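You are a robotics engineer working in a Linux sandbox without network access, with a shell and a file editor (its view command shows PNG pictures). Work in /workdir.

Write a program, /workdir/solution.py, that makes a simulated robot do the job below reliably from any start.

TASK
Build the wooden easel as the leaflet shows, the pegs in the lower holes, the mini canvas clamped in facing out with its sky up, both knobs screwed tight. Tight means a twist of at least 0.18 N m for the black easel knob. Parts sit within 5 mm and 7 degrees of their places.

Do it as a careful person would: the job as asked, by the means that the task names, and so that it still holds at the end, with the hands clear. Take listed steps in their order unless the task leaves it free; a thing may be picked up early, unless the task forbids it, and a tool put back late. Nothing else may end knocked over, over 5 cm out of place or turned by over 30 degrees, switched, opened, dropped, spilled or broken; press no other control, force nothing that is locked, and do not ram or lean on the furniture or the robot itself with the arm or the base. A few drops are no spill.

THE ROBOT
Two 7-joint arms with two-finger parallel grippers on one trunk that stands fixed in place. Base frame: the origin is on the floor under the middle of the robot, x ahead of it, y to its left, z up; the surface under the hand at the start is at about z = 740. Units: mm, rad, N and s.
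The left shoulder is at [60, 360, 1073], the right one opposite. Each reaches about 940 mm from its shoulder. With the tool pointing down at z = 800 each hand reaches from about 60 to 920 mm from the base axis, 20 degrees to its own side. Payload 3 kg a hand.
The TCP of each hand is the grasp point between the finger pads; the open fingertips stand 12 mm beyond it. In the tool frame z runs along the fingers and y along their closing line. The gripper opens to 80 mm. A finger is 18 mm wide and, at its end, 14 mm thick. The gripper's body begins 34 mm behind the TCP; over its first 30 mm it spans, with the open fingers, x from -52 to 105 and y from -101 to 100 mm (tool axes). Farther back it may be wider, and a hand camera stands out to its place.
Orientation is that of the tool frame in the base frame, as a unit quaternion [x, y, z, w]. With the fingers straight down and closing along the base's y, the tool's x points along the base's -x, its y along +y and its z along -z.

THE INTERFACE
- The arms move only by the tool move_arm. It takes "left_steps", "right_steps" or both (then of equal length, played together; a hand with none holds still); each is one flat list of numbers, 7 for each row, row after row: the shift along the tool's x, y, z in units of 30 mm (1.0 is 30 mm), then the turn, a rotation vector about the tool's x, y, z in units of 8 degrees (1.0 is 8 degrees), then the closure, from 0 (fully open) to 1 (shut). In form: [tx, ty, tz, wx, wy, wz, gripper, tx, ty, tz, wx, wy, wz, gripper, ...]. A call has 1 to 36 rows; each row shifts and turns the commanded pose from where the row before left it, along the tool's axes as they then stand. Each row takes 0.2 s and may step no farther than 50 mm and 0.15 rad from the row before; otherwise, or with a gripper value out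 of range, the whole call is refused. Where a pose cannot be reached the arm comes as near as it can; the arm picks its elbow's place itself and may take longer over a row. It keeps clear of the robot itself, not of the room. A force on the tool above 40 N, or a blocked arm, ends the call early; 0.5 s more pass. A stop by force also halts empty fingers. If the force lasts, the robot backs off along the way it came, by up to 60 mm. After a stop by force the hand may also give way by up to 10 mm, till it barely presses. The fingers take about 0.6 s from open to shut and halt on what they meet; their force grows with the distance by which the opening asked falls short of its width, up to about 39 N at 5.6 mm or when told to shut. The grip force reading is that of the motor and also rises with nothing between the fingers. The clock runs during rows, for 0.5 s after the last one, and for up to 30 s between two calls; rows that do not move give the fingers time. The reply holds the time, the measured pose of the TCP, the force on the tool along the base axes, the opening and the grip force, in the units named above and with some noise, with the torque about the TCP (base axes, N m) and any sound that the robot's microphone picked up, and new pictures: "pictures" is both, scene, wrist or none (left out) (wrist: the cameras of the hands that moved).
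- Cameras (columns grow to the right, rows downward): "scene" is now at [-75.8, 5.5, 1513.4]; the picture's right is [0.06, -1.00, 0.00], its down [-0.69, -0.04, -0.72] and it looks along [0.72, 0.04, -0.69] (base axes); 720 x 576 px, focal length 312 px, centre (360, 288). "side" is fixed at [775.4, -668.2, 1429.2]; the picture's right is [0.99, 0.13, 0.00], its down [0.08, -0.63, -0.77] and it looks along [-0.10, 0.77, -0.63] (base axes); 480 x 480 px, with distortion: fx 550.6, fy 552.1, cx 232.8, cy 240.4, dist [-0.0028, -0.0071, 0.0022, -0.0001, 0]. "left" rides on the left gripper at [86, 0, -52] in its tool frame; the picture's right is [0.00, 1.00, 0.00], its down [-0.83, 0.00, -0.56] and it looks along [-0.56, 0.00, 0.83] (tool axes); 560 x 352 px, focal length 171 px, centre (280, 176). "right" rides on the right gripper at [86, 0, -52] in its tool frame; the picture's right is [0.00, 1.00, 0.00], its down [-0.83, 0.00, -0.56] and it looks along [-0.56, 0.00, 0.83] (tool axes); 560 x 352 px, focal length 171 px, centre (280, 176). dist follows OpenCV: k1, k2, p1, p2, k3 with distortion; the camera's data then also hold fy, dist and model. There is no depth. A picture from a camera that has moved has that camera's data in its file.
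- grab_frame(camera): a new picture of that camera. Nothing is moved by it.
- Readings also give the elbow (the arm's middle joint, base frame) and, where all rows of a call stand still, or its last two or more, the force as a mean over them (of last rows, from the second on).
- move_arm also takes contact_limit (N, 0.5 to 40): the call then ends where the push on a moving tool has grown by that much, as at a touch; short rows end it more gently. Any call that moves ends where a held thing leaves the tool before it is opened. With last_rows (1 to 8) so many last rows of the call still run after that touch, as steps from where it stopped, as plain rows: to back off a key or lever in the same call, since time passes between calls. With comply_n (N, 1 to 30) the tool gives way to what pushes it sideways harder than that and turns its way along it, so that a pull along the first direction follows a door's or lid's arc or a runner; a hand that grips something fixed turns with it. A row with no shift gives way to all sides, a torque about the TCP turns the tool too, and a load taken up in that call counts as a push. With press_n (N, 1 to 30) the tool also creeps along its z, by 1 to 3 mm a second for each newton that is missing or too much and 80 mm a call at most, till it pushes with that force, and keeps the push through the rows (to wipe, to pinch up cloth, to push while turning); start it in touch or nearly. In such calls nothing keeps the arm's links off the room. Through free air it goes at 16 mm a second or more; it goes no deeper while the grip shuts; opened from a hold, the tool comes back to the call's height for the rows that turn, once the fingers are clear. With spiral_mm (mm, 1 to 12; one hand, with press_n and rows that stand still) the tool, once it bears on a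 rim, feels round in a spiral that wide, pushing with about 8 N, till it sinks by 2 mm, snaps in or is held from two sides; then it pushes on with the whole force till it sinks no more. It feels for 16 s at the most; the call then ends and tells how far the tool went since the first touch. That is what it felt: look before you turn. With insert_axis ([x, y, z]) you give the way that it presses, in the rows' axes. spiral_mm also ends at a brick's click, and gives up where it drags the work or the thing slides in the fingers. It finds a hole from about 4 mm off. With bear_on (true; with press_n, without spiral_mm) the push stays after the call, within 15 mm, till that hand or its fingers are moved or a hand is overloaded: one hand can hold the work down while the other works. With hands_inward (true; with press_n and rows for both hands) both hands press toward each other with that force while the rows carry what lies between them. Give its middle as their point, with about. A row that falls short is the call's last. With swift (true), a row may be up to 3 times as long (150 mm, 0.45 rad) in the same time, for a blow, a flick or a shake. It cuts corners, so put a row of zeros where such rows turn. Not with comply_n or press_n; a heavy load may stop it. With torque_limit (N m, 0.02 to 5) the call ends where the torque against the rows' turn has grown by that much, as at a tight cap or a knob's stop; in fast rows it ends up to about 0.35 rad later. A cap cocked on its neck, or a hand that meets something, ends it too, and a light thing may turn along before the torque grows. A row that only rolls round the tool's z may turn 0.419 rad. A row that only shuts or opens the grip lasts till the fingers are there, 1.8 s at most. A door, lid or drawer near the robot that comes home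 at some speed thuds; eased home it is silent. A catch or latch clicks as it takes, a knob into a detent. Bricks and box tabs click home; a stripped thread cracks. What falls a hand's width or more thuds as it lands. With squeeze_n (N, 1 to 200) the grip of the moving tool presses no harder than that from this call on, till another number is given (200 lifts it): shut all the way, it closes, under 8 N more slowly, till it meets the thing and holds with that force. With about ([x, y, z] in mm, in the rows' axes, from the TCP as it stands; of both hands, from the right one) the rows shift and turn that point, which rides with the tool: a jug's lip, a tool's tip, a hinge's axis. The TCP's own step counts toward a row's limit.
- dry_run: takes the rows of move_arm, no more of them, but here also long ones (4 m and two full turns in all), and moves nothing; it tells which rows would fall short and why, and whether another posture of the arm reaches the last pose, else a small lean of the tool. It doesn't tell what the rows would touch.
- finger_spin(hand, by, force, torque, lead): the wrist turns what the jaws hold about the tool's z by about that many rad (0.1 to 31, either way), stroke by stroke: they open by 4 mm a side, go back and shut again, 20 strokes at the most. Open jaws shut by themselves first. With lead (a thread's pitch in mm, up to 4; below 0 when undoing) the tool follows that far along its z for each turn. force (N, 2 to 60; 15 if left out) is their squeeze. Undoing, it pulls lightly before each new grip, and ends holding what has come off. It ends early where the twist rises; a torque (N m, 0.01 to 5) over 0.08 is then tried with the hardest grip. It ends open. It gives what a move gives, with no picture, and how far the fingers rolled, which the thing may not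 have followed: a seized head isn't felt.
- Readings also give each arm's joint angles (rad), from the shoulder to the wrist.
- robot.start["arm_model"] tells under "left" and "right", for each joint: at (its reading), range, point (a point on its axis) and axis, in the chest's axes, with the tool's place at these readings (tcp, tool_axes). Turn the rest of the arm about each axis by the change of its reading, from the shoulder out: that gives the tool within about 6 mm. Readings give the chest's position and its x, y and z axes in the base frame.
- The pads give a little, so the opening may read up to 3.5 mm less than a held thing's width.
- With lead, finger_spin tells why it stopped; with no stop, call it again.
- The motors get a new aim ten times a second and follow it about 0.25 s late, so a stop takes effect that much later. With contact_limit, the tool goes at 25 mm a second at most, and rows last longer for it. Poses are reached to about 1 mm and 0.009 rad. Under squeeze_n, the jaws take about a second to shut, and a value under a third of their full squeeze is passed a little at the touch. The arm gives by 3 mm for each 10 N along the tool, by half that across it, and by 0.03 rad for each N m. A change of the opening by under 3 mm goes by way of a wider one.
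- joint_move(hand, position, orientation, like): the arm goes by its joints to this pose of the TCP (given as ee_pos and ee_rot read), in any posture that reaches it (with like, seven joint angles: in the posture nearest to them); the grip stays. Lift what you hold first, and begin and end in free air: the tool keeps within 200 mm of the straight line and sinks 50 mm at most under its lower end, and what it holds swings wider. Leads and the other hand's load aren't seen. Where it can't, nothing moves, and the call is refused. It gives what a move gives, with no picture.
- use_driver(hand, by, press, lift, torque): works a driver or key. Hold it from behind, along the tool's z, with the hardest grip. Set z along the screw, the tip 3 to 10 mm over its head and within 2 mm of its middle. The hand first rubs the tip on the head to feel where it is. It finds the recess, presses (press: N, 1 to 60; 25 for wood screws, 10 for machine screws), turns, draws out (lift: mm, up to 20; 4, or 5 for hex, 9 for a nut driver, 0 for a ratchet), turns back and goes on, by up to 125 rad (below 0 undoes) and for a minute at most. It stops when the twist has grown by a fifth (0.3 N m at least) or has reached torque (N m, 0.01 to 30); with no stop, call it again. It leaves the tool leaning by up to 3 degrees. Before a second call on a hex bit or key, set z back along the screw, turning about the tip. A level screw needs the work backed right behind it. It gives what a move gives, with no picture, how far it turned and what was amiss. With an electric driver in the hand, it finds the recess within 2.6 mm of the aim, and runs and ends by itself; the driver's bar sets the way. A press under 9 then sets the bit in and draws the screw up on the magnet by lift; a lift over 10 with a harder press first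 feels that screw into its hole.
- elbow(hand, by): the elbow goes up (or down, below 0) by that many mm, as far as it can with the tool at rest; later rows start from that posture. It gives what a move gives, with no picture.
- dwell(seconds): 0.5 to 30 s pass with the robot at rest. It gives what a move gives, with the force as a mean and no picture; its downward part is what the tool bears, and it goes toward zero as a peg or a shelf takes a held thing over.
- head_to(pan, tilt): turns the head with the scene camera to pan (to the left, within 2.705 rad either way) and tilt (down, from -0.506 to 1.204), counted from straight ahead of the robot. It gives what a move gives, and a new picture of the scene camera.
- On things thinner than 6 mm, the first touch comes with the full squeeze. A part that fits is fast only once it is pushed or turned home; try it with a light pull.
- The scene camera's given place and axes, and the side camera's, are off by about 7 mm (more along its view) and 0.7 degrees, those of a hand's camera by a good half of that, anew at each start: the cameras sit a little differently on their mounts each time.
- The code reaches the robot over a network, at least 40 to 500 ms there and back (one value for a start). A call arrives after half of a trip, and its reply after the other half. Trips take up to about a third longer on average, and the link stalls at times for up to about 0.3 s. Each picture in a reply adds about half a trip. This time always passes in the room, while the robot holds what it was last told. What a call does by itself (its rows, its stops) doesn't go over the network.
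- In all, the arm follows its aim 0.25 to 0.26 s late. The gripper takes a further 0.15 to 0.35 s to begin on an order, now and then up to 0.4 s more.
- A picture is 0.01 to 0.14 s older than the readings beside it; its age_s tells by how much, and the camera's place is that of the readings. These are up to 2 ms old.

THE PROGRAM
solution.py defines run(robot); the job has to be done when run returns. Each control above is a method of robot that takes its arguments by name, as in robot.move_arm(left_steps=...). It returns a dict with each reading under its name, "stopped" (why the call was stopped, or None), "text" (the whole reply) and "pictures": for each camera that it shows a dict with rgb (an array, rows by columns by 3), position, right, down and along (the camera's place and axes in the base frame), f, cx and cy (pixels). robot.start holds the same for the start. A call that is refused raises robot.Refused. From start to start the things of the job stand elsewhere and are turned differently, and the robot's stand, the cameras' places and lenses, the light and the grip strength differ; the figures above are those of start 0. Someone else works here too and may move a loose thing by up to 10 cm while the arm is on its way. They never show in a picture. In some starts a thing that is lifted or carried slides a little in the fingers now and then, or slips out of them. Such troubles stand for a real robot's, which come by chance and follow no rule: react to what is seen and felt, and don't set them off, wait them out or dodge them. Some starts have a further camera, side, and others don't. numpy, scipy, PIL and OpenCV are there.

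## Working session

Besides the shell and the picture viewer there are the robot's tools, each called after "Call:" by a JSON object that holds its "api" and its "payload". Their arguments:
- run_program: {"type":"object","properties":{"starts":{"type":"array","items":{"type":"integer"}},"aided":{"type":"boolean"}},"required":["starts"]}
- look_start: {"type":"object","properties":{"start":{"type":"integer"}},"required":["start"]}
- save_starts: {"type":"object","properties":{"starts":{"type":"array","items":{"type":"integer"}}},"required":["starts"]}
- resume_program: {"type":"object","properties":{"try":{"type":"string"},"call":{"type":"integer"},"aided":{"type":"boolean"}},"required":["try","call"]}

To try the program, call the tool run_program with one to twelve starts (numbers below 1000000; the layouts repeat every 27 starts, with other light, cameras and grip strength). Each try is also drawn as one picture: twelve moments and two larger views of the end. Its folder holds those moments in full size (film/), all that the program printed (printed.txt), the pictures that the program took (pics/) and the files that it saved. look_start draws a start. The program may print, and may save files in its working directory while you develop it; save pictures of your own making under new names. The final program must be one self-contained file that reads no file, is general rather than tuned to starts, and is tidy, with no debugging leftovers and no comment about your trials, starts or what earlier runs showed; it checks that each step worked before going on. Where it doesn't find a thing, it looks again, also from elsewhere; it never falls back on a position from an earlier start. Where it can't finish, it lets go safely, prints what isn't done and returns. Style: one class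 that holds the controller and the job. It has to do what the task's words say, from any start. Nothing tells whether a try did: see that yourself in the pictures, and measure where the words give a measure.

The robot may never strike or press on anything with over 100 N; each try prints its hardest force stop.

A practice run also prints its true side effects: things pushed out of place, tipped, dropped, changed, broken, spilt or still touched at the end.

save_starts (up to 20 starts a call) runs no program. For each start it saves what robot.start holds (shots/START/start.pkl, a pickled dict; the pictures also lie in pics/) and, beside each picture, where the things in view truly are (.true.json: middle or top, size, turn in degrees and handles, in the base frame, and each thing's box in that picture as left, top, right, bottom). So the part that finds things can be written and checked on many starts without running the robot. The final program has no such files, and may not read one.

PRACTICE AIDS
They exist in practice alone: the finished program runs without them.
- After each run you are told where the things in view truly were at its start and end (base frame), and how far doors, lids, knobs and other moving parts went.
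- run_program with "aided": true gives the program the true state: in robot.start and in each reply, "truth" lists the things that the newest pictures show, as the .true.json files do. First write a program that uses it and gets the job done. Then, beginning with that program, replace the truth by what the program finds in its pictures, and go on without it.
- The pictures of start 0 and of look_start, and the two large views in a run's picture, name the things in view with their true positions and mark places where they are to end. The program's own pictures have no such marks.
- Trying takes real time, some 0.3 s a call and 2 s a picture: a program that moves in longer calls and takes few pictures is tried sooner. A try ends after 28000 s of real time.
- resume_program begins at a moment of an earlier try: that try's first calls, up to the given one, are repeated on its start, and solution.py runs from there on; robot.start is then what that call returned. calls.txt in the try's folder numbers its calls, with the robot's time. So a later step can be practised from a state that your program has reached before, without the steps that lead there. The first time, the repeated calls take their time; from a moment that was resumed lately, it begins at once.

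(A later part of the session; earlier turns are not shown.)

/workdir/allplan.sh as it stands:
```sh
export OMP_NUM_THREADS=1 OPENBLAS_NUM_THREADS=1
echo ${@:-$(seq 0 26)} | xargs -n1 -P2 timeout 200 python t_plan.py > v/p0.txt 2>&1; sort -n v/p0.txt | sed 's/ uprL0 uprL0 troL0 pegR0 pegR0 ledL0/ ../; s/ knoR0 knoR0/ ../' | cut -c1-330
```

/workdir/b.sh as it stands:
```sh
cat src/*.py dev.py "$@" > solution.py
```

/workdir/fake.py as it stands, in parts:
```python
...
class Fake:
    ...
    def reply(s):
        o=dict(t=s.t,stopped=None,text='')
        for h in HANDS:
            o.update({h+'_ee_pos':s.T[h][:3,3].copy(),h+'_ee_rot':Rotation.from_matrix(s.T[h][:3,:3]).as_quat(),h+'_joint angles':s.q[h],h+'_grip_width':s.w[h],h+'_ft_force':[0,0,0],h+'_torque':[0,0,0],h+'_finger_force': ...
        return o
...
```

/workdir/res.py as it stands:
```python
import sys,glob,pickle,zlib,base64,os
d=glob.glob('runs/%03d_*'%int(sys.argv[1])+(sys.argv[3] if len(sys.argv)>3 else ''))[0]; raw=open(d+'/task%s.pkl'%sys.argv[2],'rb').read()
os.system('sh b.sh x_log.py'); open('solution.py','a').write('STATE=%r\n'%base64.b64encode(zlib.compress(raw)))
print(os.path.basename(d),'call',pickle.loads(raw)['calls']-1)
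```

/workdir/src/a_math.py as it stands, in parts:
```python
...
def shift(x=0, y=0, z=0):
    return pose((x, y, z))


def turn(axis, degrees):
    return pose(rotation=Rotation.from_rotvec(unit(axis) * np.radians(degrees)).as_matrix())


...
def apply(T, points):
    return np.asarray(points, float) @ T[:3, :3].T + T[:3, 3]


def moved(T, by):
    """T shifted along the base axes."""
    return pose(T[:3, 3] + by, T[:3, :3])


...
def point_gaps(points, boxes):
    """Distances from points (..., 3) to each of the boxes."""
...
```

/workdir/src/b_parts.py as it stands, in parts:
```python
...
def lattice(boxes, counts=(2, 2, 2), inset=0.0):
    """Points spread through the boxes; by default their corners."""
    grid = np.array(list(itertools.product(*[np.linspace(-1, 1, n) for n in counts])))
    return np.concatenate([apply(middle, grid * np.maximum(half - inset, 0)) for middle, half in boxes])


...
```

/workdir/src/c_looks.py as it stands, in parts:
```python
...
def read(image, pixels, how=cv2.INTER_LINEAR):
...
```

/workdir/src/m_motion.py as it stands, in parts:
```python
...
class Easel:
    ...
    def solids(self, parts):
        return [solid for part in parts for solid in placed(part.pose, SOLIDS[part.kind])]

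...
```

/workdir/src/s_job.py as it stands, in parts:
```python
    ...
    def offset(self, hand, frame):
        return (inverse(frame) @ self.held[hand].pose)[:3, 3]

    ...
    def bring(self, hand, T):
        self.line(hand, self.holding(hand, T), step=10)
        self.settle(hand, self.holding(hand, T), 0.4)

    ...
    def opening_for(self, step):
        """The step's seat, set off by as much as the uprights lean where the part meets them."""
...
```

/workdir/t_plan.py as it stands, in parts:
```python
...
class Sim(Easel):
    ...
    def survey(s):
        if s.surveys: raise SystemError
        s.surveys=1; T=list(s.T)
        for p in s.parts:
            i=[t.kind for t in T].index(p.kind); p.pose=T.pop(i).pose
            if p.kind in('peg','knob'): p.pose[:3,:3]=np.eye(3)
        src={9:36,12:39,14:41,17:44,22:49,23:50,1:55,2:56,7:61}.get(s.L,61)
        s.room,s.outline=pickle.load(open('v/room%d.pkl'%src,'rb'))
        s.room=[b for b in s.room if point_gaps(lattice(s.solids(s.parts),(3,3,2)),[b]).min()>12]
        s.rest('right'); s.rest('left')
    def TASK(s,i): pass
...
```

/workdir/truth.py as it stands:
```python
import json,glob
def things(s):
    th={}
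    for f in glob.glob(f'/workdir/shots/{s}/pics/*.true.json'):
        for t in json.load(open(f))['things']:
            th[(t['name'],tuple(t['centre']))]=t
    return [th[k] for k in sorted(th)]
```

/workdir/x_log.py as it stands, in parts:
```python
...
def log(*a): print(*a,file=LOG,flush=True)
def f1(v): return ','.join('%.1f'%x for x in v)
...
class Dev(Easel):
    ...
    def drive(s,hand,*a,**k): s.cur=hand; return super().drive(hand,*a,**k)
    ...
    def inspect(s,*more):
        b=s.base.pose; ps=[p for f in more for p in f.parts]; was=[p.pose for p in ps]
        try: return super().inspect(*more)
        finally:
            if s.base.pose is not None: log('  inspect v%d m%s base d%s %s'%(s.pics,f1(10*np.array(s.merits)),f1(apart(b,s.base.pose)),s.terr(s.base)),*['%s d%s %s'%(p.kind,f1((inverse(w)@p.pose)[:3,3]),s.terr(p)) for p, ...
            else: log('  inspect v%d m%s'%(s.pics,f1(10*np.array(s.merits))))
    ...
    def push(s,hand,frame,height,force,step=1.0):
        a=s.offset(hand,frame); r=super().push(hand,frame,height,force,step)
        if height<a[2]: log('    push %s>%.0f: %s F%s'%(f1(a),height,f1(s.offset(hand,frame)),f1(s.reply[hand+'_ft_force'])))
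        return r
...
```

```bash
cd /workdir; export OMP_NUM_THREADS=1 OPENBLAS_NUM_THREADS=1; python - <<'E'
s=open('t_plan.py').read()
a=s.index("        src={9:36"); b=s.index("        s.room,s.outline=")
s=s[:a]+"        src=[81,55,110,111,112,113,114,115,89,36,118,119,39,121,41,123,124,125,126,127,128,129,49,50,132,133,134][s.L]\n"+s[b:]
s=s.replace("        s.room=[b for b in s.room if point_gaps(lattice(s.solids(s.parts),(3,3,2)),[b]).min()>12]\n","")
open('t_plan.py','w').write(s)
E
sh allplan.sh
```

```text
0 FAIL no hand gets at the knob @fit_part>draw_near cpu 50 t 502 short 0 room 0.28 uprL0>660,660,180 uprL0>660,599,180 pegR0>600,-380,-90 basLs30>610,20,-89 pegL45>600,520,0 uprL0 uprL0 troL0 pegR0 pegL0 ledL0 canR0 claL0 croL53 knoR0
1 ok cpu 44 t 574 short 0 room 0.18 uprL0>660,599,-180 uprL0>660,540,-180 basL35>610,-10,-90 canR0>630,-420,180 pegR15>630,-220,0 canR0>806,-298,-76 .. canR0 claL0 croL0 ..
2 ok cpu 40 t 536 short 0 room 0.23 uprL0>660,600,180 pegR15>600,200,135 uprLp0>590,-42,87 uprL0>660,539,180 basL0>610,-40,-89 uprL0 uprL0 troL0 pegR0 pegL0 ledL0 canR0 claL0 croL38 ..
3 ok cpu 25 t 548 short 0 room 0.11 uprL0>660,600,180 uprLp0>630,25,89 uprL0>780,539,0 basL0>609,-10,-90 uprL0 uprL0 troL0 pegL0 pegR0 ledL0 canR0 claL0 croLp20>840,306,91 croL0 ..
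4 ok cpu 50 t 566 short 0 room 0.16 uprL25>660,600,180 uprL0>660,540,180 basR20>610,-10,-89 pegR0>720,-240,0 pegR60>570,-380,135 .. canR38 claL0 croLp35>817,253,88 croL0 ..
5 ok cpu 42 t 591 short 0 room 0.07 uprL0>660,600,-180 uprL0>660,539,180 pegL0>690,460,0 pegR0>570,-420,-90 basL0>610,-10,-90 uprL0 uprLp0>690,591,180 uprL0 troL0 pegL0 pegR0 ledL0 canR0 claL0 croLp20>831,386,-89 croL0 ..
6 ok cpu 51 t 548 short 0 room 0.06 uprL0>660,600,-180 uprL0>660,540,180 pegR0>690,-240,0 basL0>610,-10,-90 pegR0>570,-420,-90 .. canR0 claL0 croL20 ..
7 FAIL no hand gets at a peg @gather_pegs>reach_past_canvas cpu 22 t 94 short 0 room 0.44 uprL0>660,599,-180 uprL10>660,540,-180 basL0>609,-10,-89
8 ok cpu 30 t 529 short 0 room 0.08 uprL0>660,600,-180 uprL0>660,540,-180 basL0>610,-10,-90 pegR15>690,-220,-45 .. canR0 claL0 croL38 ..
9 ok cpu 54 t 622 short 0 room 0.12 uprL0>660,600,180 uprLp0>614,64,91 uprL0>660,540,180 basR0>610,-10,-89 canR0>630,180,180 pegR60>540,-220,135 canR0>852,-265,-84 uprL0 uprL0 troL0 pegR0 pegL0 ledL0 canR0 claL0 croL0 ..
10 ok cpu 16 t 493 short 0 room 0.15 uprL0>660,599,-180 uprL0>660,540,180 basR0>610,-10,-90 .. canR0 claL0 croL20 ..
11 ok cpu 24 t 521 short 0 room 0.07 uprL15>660,600,-180 uprL0>660,540,-180 basL0>610,0,-90 pegR15>570,-400,89 .. canR0 claL0 croLp20>831,343,-78 croL0 ..
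12 ok cpu 19 t 488 short 0 room 0.14 uprL10>660,600,-180 uprL0>660,540,180 basR20>610,-10,-90 .. canR0 claL0 croLp35>838,240,-124 croL0 ..
13 ok cpu 27 t 522 short 0 room 0.09 uprL0>660,599,-180 uprL0>660,539,180 basR0>609,-10,-90 pegR15>690,-280,0 .. canR0 claL0 croL18 ..
14 ok cpu 43 t 583 short 0 room 0.16 uprL0>660,599,-180 uprL0>660,540,180 basLs30>610,-10,-90 canR0>630,-420,180 pegR45>690,-240,89 canR0>783,-240,-82 .. canR0 claL0 croL38 ..
15 ok cpu 30 t 556 short 0 room 0.18 uprL0>660,600,-180 uprL0>660,540,-180 pegR0>570,-320,0 basRs30>610,-10,-90 .. canR18>630,180,0 canL0 claL0 croLp35>832,348,-96 croL0 ..
16 ok cpu 19 t 516 short 0 room 0.11 uprL0>660,599,180 uprLp0>586,31,92 uprL0>660,540,-180 basR0>610,-10,-90 .. canR0 claL0 croLp35>822,402,-115 croL0 ..
17 FAIL no hand gets at the canvas @fit_part>draw_near cpu 40 t 372 short 0 room 0.08 uprL10>720,660,0 pegR0>720,-300,0 uprLp0>615,194,92 uprL0>690,600,-180 basL0>650,40,-89 ..
18 ok cpu 26 t 532 short 0 room 0.15 uprL0>660,599,-180 uprL10>660,540,180 pegR0>690,-400,-90 basR0>610,-10,-90 .. canR20 claL0 croLp20>830,389,89 croL0 ..
19 ok cpu 24 t 500 short 0 room 0.18 uprL0>660,600,-180 uprL0>660,539,180 basR0>610,-10,-90 uprL0 uprL0 troL0 pegL0 pegR0 ledL0 canR0 claL0 croLp20>843,372,68 croL0 ..
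20 ok cpu 49 t 562 short 0 room 0.10 uprL0>660,600,-180 uprL0>660,540,180 pegR0>690,-360,0 basL20>610,-10,-90 pegR15>570,-220,45 uprL0 uprL0 troL0 pegR0 pegL0 ledL0 canR0 claL0 croLp20>801,268,-89 croL0 ..
21 ok cpu 21 t 502 short 1 room 0.00 uprL0>660,660,-180 uprL0>660,599,-180 basR20>610,0,-89 uprL0 uprL0 troL0 pegL0 pegR0 ledL0 canR0 claL0 croLp20>847,358,-89 croL0 ..
22 FAIL no hand gets at the crown @fit_part>draw_near cpu 50 t 455 short 0 room 0.21 uprL0>660,660,-180 uprL0>660,600,180 pegL0>570,-220,0 basL20>610,10,-90 pegL60>600,220,135 uprL0 uprL0 troL0 pegL0 pegL0 ledL0 canR0 claL0
23 ok cpu 22 t 510 short 0 room 0.09 uprL0>660,600,180 uprL0>660,540,-180 basR20>610,-10,-90 .. canR0 claL0 croLp35>834,294,69 croL0 ..
24 ok cpu 21 t 480 short 0 room 0.17 uprL0>660,599,180 uprL0>660,540,180 basL20>610,-10,-89 .. canR0 claL0 croL0 ..
25 ok cpu 21 t 506 short 0 room 0.10 uprL0>660,600,180 uprL0>660,540,180 basR20>610,-10,-89 .. canR38 claL0 croLp0>822,359,-92 croL0 ..
26 ok cpu 50 t 578 short 0 room 0.09 uprL0>660,600,-180 uprL10>660,540,180 pegL0>690,460,0 pegR45>630,-240,135 basL20>610,-10,-89 uprL0 uprLp0>690,591,180 uprL0 troL0 pegL0 pegR0 ledL0 canR0 claL0 croLp35>812,223,-88 croL0 ..
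```

```bash
cd /workdir; cat > x_wipe.py <<'E'
def wipe_thread(s,hand,step,angle):
    mouth=s.opening_for(step); rng=np.random.default_rng(1)
    for trial in range(10):
        off=1.6*apply(turn(Z,100*trial),X)
        s.bring(hand,mouth@shift(*off[:2],step.top+4)@turn(Z,angle))
        h=s.push(hand,mouth,step.gate-3,2,1)
        if h>step.gate:
            t0=s.reply['t']; start=s.aim[hand]
            axis=start[:3,:3].T@-mouth[:3,2]
            if trial%3==0:
                s.drive(hand,[start]*3,press_n=3,spiral_mm=4,insert_axis=axis.tolist())
            else:
                k=np.arange(1,37); r=3*np.sqrt(k/36); a=np.sqrt(k/36)*2*np.pi*3
                P=[moved(start,mouth[:3,:3]@(x*np.cos(y),x*np.sin(y),0)) for x,y in zip(r,a)]
                s.drive(hand,P,press_n=(2,3.5)[trial%3-1],insert_axis=axis.tolist())
            s.aim[hand]=s.tool[hand]
            log('WIPE',trial%3,'from %.1f'%h,f1(s.offset(hand,mouth)),'dt%.0f'%(s.reply['t']-t0),f1(s.reply[hand+'_ft_force']),s.reply['stopped'],[l[:200] for l in s.reply['text'].split('\n') if 'spiral' in l or 'press' in l])
        s.push(hand,mouth,step.top+5,8,4)
    s.inspect()
    raise SystemExit
Dev.thread=wipe_thread
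_run=run
def run(robot):
    try: _run(robot)
    except SystemExit: pass
E
sed -i "s/os.system('sh b.sh x_log.py')/os.system('sh b.sh x_log.py '+os.environ.get('X',''))/" res.py; X=x_wipe.py python res.py 31 12 111
```

```text
031_start111 call 406
```

```bash
cd /workdir; ls; wc -l src/*.py dev.py x_*.py; cat res.py; cat b.sh
```

```text
allplan.sh
b.sh
dev.py
e1.py
e10.py
e11.py
e12.py
e13.py
e14.py
e2.py
e3.py
e4.py
e5.py
e6.py
e7.py
e8.py
e9.py
e_common.py
ex1.py
fake.py
fit1.py
geo.py
kin.py
lib0.py
load.py
mont.py
ortho.py
pics
plotlay.py
res.py
runs
shots
solution.py
src
src_old4
src_old6
start0
t_a.py
t_can.py
t_ch.py
t_col.py
t_conf.py
t_dbg.py
t_ev.py
t_ev2.py
t_fake.py
t_kin.py
t_lay.py
t_link.py
t_peg.py
t_plan.py
t_st.py
t_stuck.py
t_tab.py
t_track.py
t_v2.py
t_view.py
t_vis.py
t_vis2.py
t_zoom.py
truth.py
v
x_log.py
x_survey.py
x_wipe.py
  239 src/a_math.py
  217 src/b_parts.py
  148 src/c_looks.py
  324 src/m_motion.py
  330 src/n_vision.py
  465 src/s_job.py
   20 dev.py
   71 x_log.py
    4 x_survey.py
   25 x_wipe.py
 1843 total
import sys,glob,pickle,zlib,base64,os
d=glob.glob('runs/%03d_*'%int(sys.argv[1])+(sys.argv[3] if len(sys.argv)>3 else ''))[0]; raw=open(d+'/task%s.pkl'%sys.argv[2],'rb').read()
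os.system('sh b.sh x_log.py '+os.environ.get('X','')); open('solution.py','a').write('STATE=%r\n'%base64.b64encode(zlib.compress(raw)))
print(os.path.basename(d),'call',pickle.loads(raw)['calls']-1)
cat src/*.py dev.py "$@" > solution.py
```

```bash
cd /workdir; cat src/a_math.py src/b_parts.py
```

```text
import copy
import itertools
from types import SimpleNamespace

import cv2
import numpy as np
from scipy.spatial.transform import Rotation

# ---------------------------------------------------------------- poses (4 x 4, mm)

X, Y, Z = np.eye(3)


def unit(v):
    v = np.asarray(v, float)
    return v / np.linalg.norm(v, axis=-1, keepdims=True)


def pose(position=(0, 0, 0), rotation=np.eye(3)):
    T = np.eye(4)
    T[:3, :3], T[:3, 3] = rotation, position
    return T


def shift(x=0, y=0, z=0):
    return pose((x, y, z))


def turn(axis, degrees):
    return pose(rotation=Rotation.from_rotvec(unit(axis) * np.radians(degrees)).as_matrix())


def twist(v):
    """The pose given by a shift and a rotation vector."""
    return pose(v[:3], Rotation.from_rotvec(v[3:]).as_matrix())


def rigid(T):
    """T without the rounding errors that pile up in its axes."""
    left, _, right = np.linalg.svd(T[:3, :3])
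    return pose(T[:3, 3], left @ right)


def inverse(T):
    return pose(-T[:3, :3].T @ T[:3, 3], T[:3, :3].T)


def apply(T, points):
    return np.asarray(points, float) @ T[:3, :3].T + T[:3, 3]


def moved(T, by):
    """T shifted along the base axes."""
    return pose(T[:3, 3] + by, T[:3, :3])


def rotvec(R):
    return Rotation.from_matrix(R).as_rotvec()


def turn_error(R):
    """Rotation vectors of many turns at once, for turns that are not near a half turn."""
    axes = (R - R.transpose(0, 2, 1))[:, (2, 0, 1), (1, 2, 0)]
    sines = np.linalg.norm(axes, axis=1) + 1e-12
    return axes * (np.arctan2(sines, np.einsum('nii->n', R) - 1) / sines)[:, None]


def apart(A, B):
    """Distance (mm) and angle (degrees) between two poses."""
    angle = 2 * np.arcsin(min(1, np.linalg.norm(A[:3, :3] - B[:3, :3]) / 8 ** 0.5))
    return np.linalg.norm(A[:3, 3] - B[:3, 3]), np.degrees(angle)


def heading(T):
    return np.degrees(np.arctan2(T[1, 0], T[0, 0]))


def between(A, B, step, degrees):
    """Evenly spaced poses from just after A up to B."""
    distance, angle = apart(A, B)
    n = int(max(1, np.ceil(distance / step), np.ceil(angle / degrees)))
    shares = np.arange(1, n + 1)[:, None] / n
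    turns = Rotation.from_rotvec(shares * rotvec(A[:3, :3].T @ B[:3, :3])).as_matrix()
    return list(map(pose, A[:3, 3] + shares * (B[:3, 3] - A[:3, 3]), A[:3, :3] @ turns))


def through(corners, step, degrees):
    """Evenly spaced poses from just after the first corner through all the others."""
    return [T for A, B in zip(corners, corners[1:]) if max(apart(A, B)) > 0.01
            for T in between(A, B, step, degrees)] or [corners[-1]]


DOWN = turn(Y, 180)     # the tool with its fingers straight down


# ---------------------------------------------------------------- boxes

def box(low, high, frame=np.eye(4)):
    """A box as its middle's pose and its half sizes."""
    low, high = np.array(low, float), np.array(high, float)
    return frame @ pose((low + high) / 2), np.abs(high - low) / 2


def placed(T, boxes):
    return [(T @ middle, half) for middle, half in boxes]


def box_gaps(A, a, B, b):
    """Gaps between pairs of boxes along their best separating axis."""
    R = np.einsum('nji,njk->nik', A[:, :3, :3], B[:, :3, :3])
    t = np.einsum('nji,nj->ni', A[:, :3, :3], B[:, :3, 3] - A[:, :3, 3])
    own = np.broadcast_to(np.eye(3), R.shape)
    other = R.transpose(0, 2, 1)
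    crossed = np.cross(own[:, :, None], other[:, None]).reshape(-1, 9, 3)
    axes = np.concatenate([own, other, crossed], 1)
    length = np.linalg.norm(axes, axis=2)
    gaps = (np.abs(axes @ t[..., None]) - np.abs(axes) @ a[..., None]
            - np.abs(axes @ R) @ b[..., None])[..., 0]
    return np.where(length > 1e-3, gaps / np.maximum(length, 1e-3), -np.inf).max(1)


def point_gaps(points, boxes):
    """Distances from points (..., 3) to each of the boxes."""
    B, half = map(np.array, zip(*boxes))
    origin = np.einsum('bji,bj->bi', B[:, :3, :3], B[:, :3, 3])
    x, y, z = (np.abs(points @ B[:, :3, i].T - origin[:, i]) - half[:, i] for i in range(3))
    outside = np.sqrt(np.maximum(x, 0) ** 2 + np.maximum(y, 0) ** 2 + np.maximum(z, 0) ** 2)
    return outside + np.minimum(np.maximum(np.maximum(x, y), z), 0)


def within(boxes, points, reach):
    """Those of the boxes that may come within reach of the points."""
    B, half = map(np.array, zip(*boxes))
    extent = (np.abs(B[:, :3, :3]) @ half[..., None])[..., 0] + reach
    points = points.reshape(-1, 3)
    near = ((B[:, :3, 3] + extent > points.min(0)) & (B[:, :3, 3] - extent < points.max(0))).all(1)
    return list(itertools.compress(boxes, near))


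def clearance(frames, body, obstacles, far=40.0):
    """For each of the frames, the least gap between the body's boxes and the obstacles."""
    frames = np.asarray(frames).reshape(-1, 4, 4)
    least = np.full(len(frames), float(far))
    A, a = map(np.array, zip(*body))
    A, radii = frames[:, None] @ A, np.linalg.norm(a, axis=1)
    obstacles = obstacles and within(obstacles, A[..., :3, 3], radii.max() + far)
    if obstacles:
        B, b = map(np.array, zip(*obstacles))
        k, i, j = np.nonzero(point_gaps(A[..., :3, 3], obstacles) - radii[:, None] < far)
        np.minimum.at(least, k, box_gaps(A[k, i], a[i], B[j], b[j]))
    return least


# ---------------------------------------------------------------- the arms

def arm_from_model(model, chest):
    axes = unit(model['axis']) @ chest[:3, :3].T
    low, high = np.array(model['range']).T
    return SimpleNamespace(
        at=np.array(model['at']), low=low, high=high, axes=axes,
        skew=np.array([np.cross(np.eye(3), axis) for axis in axes]),
        points=apply(chest, model['point']),
        tool=chest @ pose(model['tcp'], np.array(model['tool_axes']).T))


def forward(arm, Q):
    """Tool poses, joint points and joint axes for the postures Q (n x 7)."""
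    angle = (np.atleast_2d(Q) - arm.at)[..., None, None]
    steps = np.zeros(angle.shape[:2] + (4, 4))
    steps[..., :3, :3] = (np.eye(3) + np.sin(angle) * arm.skew
                          + (1 - np.cos(angle)) * (arm.skew @ arm.skew))
    steps[..., :3, 3] = arm.points - (steps[..., :3, :3] @ arm.points[..., None])[..., 0]
    steps[..., 3, 3] = 1
    for i in range(1, 7):
        steps[:, i] = steps[:, i - 1] @ steps[:, i]
    points = (steps[..., :3, :3] @ arm.points[..., None])[..., 0] + steps[..., :3, 3]
    axes = (steps[..., :3, :3] @ arm.axes[..., None])[..., 0]
    return steps[:, 6] @ arm.tool, points, axes


def joint_room(arm, Q):
    """How far the postures are from the nearest joint limit or from a stretched elbow."""
    room = np.minimum(Q - arm.low, arm.high - Q)
    return np.minimum(room.min(-1), Q[..., 3] - STRETCHED)


STRETCHED = 0.47    # the elbow's reading at which the arm is longest


def solve(arm, targets, Q, rounds=40, ease=0.0):
    """Damped least squares from the postures Q; ease pulls them away from the joint limits."""
    Q = np.array(np.atleast_2d(Q), float)
    targets = np.broadcast_to(targets, (len(Q), 4, 4))
    low = np.where(np.arange(7) == 3, STRETCHED, arm.low)
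    middle, span = (low + arm.high) / 2, (arm.high - low) / 2
    for i in range(rounds):
        tools, points, axes = forward(arm, Q)
        error = np.c_[(targets[:, :3, 3] - tools[:, :3, 3]) / 300,
                      turn_error(targets[:, :3, :3] @ tools[:, :3, :3].transpose(0, 2, 1))]
        reached = np.linalg.norm(error, axis=1) < 1.5e-3
        easing = ease and i < rounds - 10
        if reached.all() and not easing:
            break
        J = np.concatenate([np.cross(axes, tools[:, None, :3, 3] - points) / 300, axes], 2)
        pull = -ease * ((Q - middle) / span) ** 3 if easing else 0 * Q
        error = error - np.einsum('nij,ni->nj', J, pull)
        normal = J.transpose(0, 2, 1) @ J + 1e-3 * np.eye(6)
        step = pull + (J @ np.linalg.solve(normal, error[..., None]))[..., 0]
        step *= np.minimum(1, 0.4 / (np.abs(step).max(1, keepdims=True) + 1e-9))
        Q = np.clip(Q + step, low, arm.high)
    return Q, reached


def link_spheres(arm, Q):
    """Middles (n x m x 3) and radii of spheres that cover the arm up to the flange."""
    tools, points, axes = forward(arm, Q)
    shoulder, elbow, wrist, across = points[:, 1], points[:, 3], points[:, 5], axes[:, 5]
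    tcp, z = tools[:, :3, 3], tools[:, :3, 2]
    spheres = [(0.5 * (shoulder + elbow), 85), (elbow, 110)]
    spheres += [(wrist + t * (elbow - wrist), 85) for t in (0.75, 0.55)]
    spheres += [(wrist + t * (elbow - wrist) + side * across, 55)
                for t in (0.35, 0.17, 0) for side in (-75, 0, 75)]
    spheres += [(tcp - back * z, radius) for back, radius in ((135, 48), (165, 48), (200, 52), (240, 52))]
    return np.stack([s[0] for s in spheres], 1), np.array([s[1] for s in spheres], float)


def finger_boxes(opening):
    boxes = []
    for side in (1, -1):
        pad = opening / 2
        boxes.append(box((-9, side * pad, -6), (9, side * (pad + 14), 12)))
        boxes.append(box((-10, side * (pad + 1), -16), (10, side * (pad + 20), -6)))
        boxes.append(box((-10.5, side * (pad + 1), -34), (10.5, side * (pad + 26), -16)))
    return boxes


PALM = [box((-22, -102, -70), (22, 102, -34)), box((-32, -102, -112), (32, 102, -70)),
        box((76, -14, -88), (114, 14, -50)), box((25, -6, -100), (80, 6, -72)),
        box((-53, -14, -86), (-22, 14, -46)), box((-30, -90, -135), (30, 90, -105))]


# ---------------------------------------------------------------- the parts
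# Each part has its own frame: x along its length, its front towards -y, z = 0 at its foot.

RAIL = shift(0, 12, 56.4) @ turn(X, -10)    # the top of the base's rail; z runs up the uprights
SOCKET = 30.0                               # depth of the rail's sockets
SIDES = (60, -60)                           # where the uprights stand along the rail
PEG_HOLE = 62 - SOCKET                      # heights above the rail ...
LEDGE_SEAT = PEG_HOLE + 7
CANVAS_SEAT = LEDGE_SEAT + 16
CLAMP_SEAT = CANVAS_SEAT + 127 - 7
CROWN_SEAT = 236 - SOCKET
KNOB_SEAT = CROWN_SEAT + 12
STUD_TIP = 260 - SOCKET

BLOCKS = {
    'base': [box((-120, -80, 0), (120, 80, 16)), box((-110, -20, -44), (110, 20, 0), RAIL)],
    'upright': [box((-8, -8, 0), (8, 8, 230)), box((-5.5, -5.5, 0), (5.5, 5.5, 236))],
    'trough': [box((-100, -2, 0), (100, 34, 14)), box((-100, -34, 0), (100, 34, 4)),
               box((-100, -34, 0), (100, -28.5, 14))],
    'ledge': [box((-110, -26.5, 0), (110, 26.5, 16)), box((-110, -26.5, 0), (110, -18.5, 23))],
    'clamp': [box((-82, -26.5, 7), (82, 26.5, 23)), box((-82, -26.5, 0), (82, -18.5, 23))],
    'crown': [box((-85, -12, 0), (85, 12, 12))],
    'canvas': [box((-89, -8, 0), (89, 8, 127))],
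    'block': [box((-90, -20, 0), (90, 20, 32))],
    'stand': [box((-60, -40, 0), (60, 40, 12)), box((-60, 10, 0), (60, 20, 34)),
              box((-60, -20, 0), (60, -10, 34))],
    'peg': [], 'knob': [],
}
RODS = {    # radius, bottom and top of what is round about a part's z
    'upright': [(3, 236, 260)], 'peg': [(3, 0, 28), (7, 28, 48)], 'knob': [(7.5, 0, 6), (13.4, 6, 20)],
}
SOLIDS = {kind: boxes + [box((-r, -r, low), (r, r, high)) for r, low, high in RODS.get(kind, ())]
          for kind, boxes in BLOCKS.items()}
CORES = {kind: boxes + [box((-0.72 * r, -0.72 * r, low), (0.72 * r, 0.72 * r, high), turn(Z, angle))
                        for r, low, high in RODS.get(kind, ()) for angle in (0, 45)]
         for kind, boxes in BLOCKS.items()}


def bulk(kind):
    """The largest box of a part."""
    return max(CORES[kind], key=lambda solid: solid[1].prod())


def loop(points):
    points = np.array(points, float)
    return list(zip(points, np.roll(points, -1, 0)))


def loft(*loops):
    """The edges of polygons with equally many corners, and those that join them."""
    joins = [pair for a, b in zip(loops, loops[1:]) for pair in zip(np.array(a), np.array(b))]
    return sum(map(loop, loops), joins)


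def profile(length, corners):
    return loft(*[[(x, y, z) for y, z in corners] for x in (-length / 2, length / 2)])


def slab(length, width, height):
    return profile(length, [(-width / 2, 0), (width / 2, 0), (width / 2, height), (-width / 2, height)])


def square(size, x, y, z):
    return [(x + a * size / 2, y + b * size / 2, z) for a, b in ((1, 1), (-1, 1), (-1, -1), (1, -1))]


def circle(radius, frame):
    angles = np.arange(12) * np.pi / 6
    return loop(apply(frame, 1.02 * radius * np.c_[np.cos(angles), np.sin(angles), 0 * angles]))


def slots(y, *heights):
    return [edge for x in SIDES for z in heights for edge in loop(square(17.5, x, y, z))]


EDGES = {
    'base': slab(240, 160, 16) + [apply(RAIL, edge) for edge in (
        profile(220, [(-20, -44.5), (20, -37.5), (20, 0), (-20, 0)])
        + loop(square(16.8, 60, 0, 0)) + loop(square(16.8, -60, 0, 0)))],
    'upright': loft(square(16, 0, 0, 0), square(16, 0, 0, 230), square(11, 0, 0, 236)) + [
        edge for y in (-8, 8) for z in (62, 84) for edge in circle(3.3, shift(0, y, z) @ turn(X, 90))],
    'trough': slots(16, 0, 14) + profile(200, [
        (-34, 0), (34, 0), (34, 14), (-2, 14), (-2, 4), (-28.5, 4), (-28.5, 14), (-34, 14)]),
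    'ledge': slots(9.5, 0, 16) + profile(220, [
        (-26.5, 0), (26.5, 0), (26.5, 16), (-18.5, 16), (-18.5, 23), (-26.5, 23)]),
    'clamp': slots(9.5, 7, 23) + profile(164, [
        (-26.5, 0), (-18.5, 0), (-18.5, 7), (26.5, 7), (26.5, 23), (-26.5, 23)]),
    'crown': slab(170, 24, 12) + [edge for x in SIDES for z in (0, 12) for edge in circle(4, shift(x, 0, z))],
    'canvas': slab(178, 16, 127),
    'block': slab(180, 40, 32) + circle(3.75, shift(-68, 0, 32)) + circle(3.75, shift(-23, 0, 32)),
    'stand': profile(120, [(-40, 0), (40, 0), (40, 12), (20, 12), (20, 34), (10, 34), (10, 12),
                           (-10, 12), (-10, 34), (-20, 34), (-20, 12), (-40, 12)]),
    'peg': [], 'knob': [],
}


def edge_points(kind, eye, spacing):
    """Points on a part's edges, as seen from eye, with the edges' directions."""
    edges = list(EDGES[kind])
    for radius, low, high in RODS.get(kind, ()):
        toward = np.degrees(np.arctan2(eye[1], eye[0]))
        aside = np.degrees(np.arccos(min(1, radius / np.hypot(*eye[:2]))))
        edges += [apply(turn(Z, toward + side * aside), [(radius, 0, low), (radius, 0, high)])
                  for side in (1, -1)]
        for z, faces in ((low, eye[2] < low), (high, eye[2] > high)):
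            edges += [(a, b) for a, b in circle(radius, shift(z=z))
                      if faces or (a + b)[:2] @ eye[:2] > 2 * radius ** 2]
    start, end = np.array(edges, float).transpose(1, 0, 2)
    counts = np.ceil(np.linalg.norm(end - start, axis=1) / spacing).astype(int)
    edge = np.repeat(np.arange(len(counts)), counts)
    along = (np.arange(len(edge)) - (np.cumsum(counts) - counts)[edge] + 0.5) / counts[edge]
    return start[edge] + along[:, None] * (end - start)[edge], unit(end - start)[edge]


def lattice(boxes, counts=(2, 2, 2), inset=0.0):
    """Points spread through the boxes; by default their corners."""
    grid = np.array(list(itertools.product(*[np.linspace(-1, 1, n) for n in counts])))
    return np.concatenate([apply(middle, grid * np.maximum(half - inset, 0)) for middle, half in boxes])


def grown(boxes, by):
    return [(middle, half + by) for middle, half in boxes]


def hidden(eye, points, boxes):
    """Whether one of the boxes lies between the eye and each of the points."""
    blocked = np.zeros(len(points), bool)
    for middle, half in boxes:
        origin = (eye - middle[:3, 3]) @ middle[:3, :3]
        rays = middle[:3, :3].T @ (points - eye).T + 1e-9
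        first, second = (-half - origin)[:, None] / rays, (half - origin)[:, None] / rays
        enter, leave = np.minimum(first, second).max(0), np.maximum(first, second).min(0)
        blocked |= (enter < leave) & (enter < 1) & (enter > 0)
    return blocked


# ---------------------------------------------------------------- the leaflet's steps

def leaflet_step(kind, seat, top, gate, feel, force, turns=(0,), aside=0):
    """A part's seat in the rail's frame. Along the seat's z, the part may first touch at the height
    top and is caught below the height gate; feel is the spacing of the search for that opening."""
    return SimpleNamespace(kind=kind, seat=seat, top=top, gate=gate, feel=feel, force=force,
                           turns=turns, aside=aside)


ROUND = range(0, 360, 30)
STEPS = [
    *[leaflet_step('upright', shift(x, 0, -SOCKET), SOCKET, 20, 2, 12, (0, 180)) for x in SIDES],
    leaflet_step('trough', shift(0, -16, 0), STUD_TIP, 194, 3, 6),
    *[leaflet_step('peg', shift(x, 20, PEG_HOLE) @ turn(X, 90), 28, 21, 1.5, 3, (90, 270)) for x in SIDES],
    leaflet_step('ledge', shift(0, -9.5, LEDGE_SEAT), STUD_TIP - LEDGE_SEAT, 194 - LEDGE_SEAT, 3, 6),
    leaflet_step('canvas', shift(0, -18, CANVAS_SEAT), 7, 3.5, 2, 4, aside=-15),
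    leaflet_step('clamp', shift(0, -9.5, CLAMP_SEAT), STUD_TIP - 7 - CLAMP_SEAT, 12, 3, 6),
    leaflet_step('crown', shift(0, 0, CROWN_SEAT), STUD_TIP - CROWN_SEAT, 17, 1.3, 6, (0, 180)),
    *[leaflet_step('knob', shift(x, 0, KNOB_SEAT), STUD_TIP - KNOB_SEAT, 8.5, 1.3, 3, ROUND) for x in SIDES],
]
FEELING = [(0, 0)] + [(r * np.cos(a), r * np.sin(a)) for r, n in ((1, 6), (2, 12))
                      for a in np.pi / 2 + np.arange(n) * 2 * np.pi / n]


def built(count):
    """The boxes, in the base's frame, of the parts that so many steps put on it."""
    return [solid for step in STEPS[:count] for solid in placed(RAIL @ step.seat, SOLIDS[step.kind])]


# ---------------------------------------------------------------- ways to take hold of the parts

def hold(pose, opening, width, cost, lift=45, mode='firm', fits=True):
    """The tool's pose in a part's frame; fits tells whether the part may be fitted from this grip."""
    return SimpleNamespace(pose=pose, opening=opening, width=width, cost=cost, lift=lift, mode=mode, fits=fits)


def from_above(x, y, floor, roll, tilt):
    """The tool, tilted about its closing line, with its fingertips just above the floor."""
    depth = 12 * np.cos(np.radians(tilt)) + 9 * abs(np.sin(np.radians(tilt)))
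    return shift(x, y, floor + depth + 1.4) @ DOWN @ turn(Z, roll) @ turn(Y, tilt)


def across(y, floor, opening, width, places, tilts, frame=np.eye(4), **more):
    """Grips across a part's width, at places along its length."""
    return [hold(frame @ from_above(x, y, floor, roll, tilt), opening, width, 0.6 * abs(x) + abs(tilt), **more)
            for x in places for roll in (0, 180) for tilt in tilts]


def pressing(top, y=0, frame=np.eye(4)):
    """Open fingertips on a part's top, to slide it over the table."""
    return [hold(frame @ shift(0, y, top) @ DOWN @ turn(Z, roll) @ turn(Y, sign * tilt)
                 @ shift(9 * sign * np.sign(tilt), 0, -12), 40, 40, tilt, 0, 'press')
            for roll in (90, -90) for tilt in (0, 20, 35, 50) for sign in {1, 1 - 2 * bool(tilt)}]


LYING = [turn(Z, roll) @ shift(-8, 0, 0) @ turn(Y, 90) for roll in (0, 90, 180, 270)]   # an upright's sides
GRIPS = {
    'base': across(0, -27, 62, 39.8, [0], (0, 20, -20, 35, -35), RAIL, lift=8),
    'upright': [hold(side @ from_above(-112, 0, 0, roll, tilt), opening, 15.3, cost + 10 * (tilt != 28), fits=tilt == 28)
                for side in LYING for opening, cost in ((30, 0), (22, 15))
                for roll, tilt in ((180, 28), (180, 0), (0, 0))],
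    'trough': across(-31.2, 4, 17, 5.3, (0, 20, -20), (0, 15, -15)),
    'ledge': across(-22.5, 16, 18, 8.8, (0, 20, -20), (0, 15, -15)),
    'clamp': across(0, 6, 64, 52.6, (0, 20, -20), (0, 15, -15, 30, -30)),
    'crown': across(0, 0, 38, 22.9, (0, 30, -30), (0, 20, -20, 35, -35)),
    'canvas': across(0, 107, 34, 15.7, (0, 30, -30), (0, 20, -20, 35, -35, 50, -50)),
    'peg': [hold(shift(z=42) @ DOWN @ turn(Y, tilt), 26, 13.2, abs(tilt))
            for tilt in (0, 15, -15, 30, -30, 45, 60, 75)],
    'knob': [hold(shift(z=16) @ DOWN, 40, 26.5, 0)],
}
SPINS = {'peg': range(0, 360, 15), 'knob': ROUND}    # turns about z that change nothing
DRAGS = {
    'base': [hold(RAIL @ shift(x, 0, -13) @ turn(X, 10 + lean) @ DOWN @ turn(Z, roll) @ turn(Y, tilt),
                  66, 42, 0.4 * abs(x) + abs(tilt) + 2 * abs(lean + 10), 0, 'soft')
             for x in (0, 45, -45, 90, -90) for roll in (0, 180) for tilt in (0, 25, -25, 45, -45)
             for lean in (-10, 5, 20, -25)],
    'upright': [each for side in LYING for each in pressing(16, 0, side @ shift(-115))],
    'trough': pressing(14, 10), 'ledge': pressing(16), 'clamp': pressing(23), 'crown': pressing(12),
}
```

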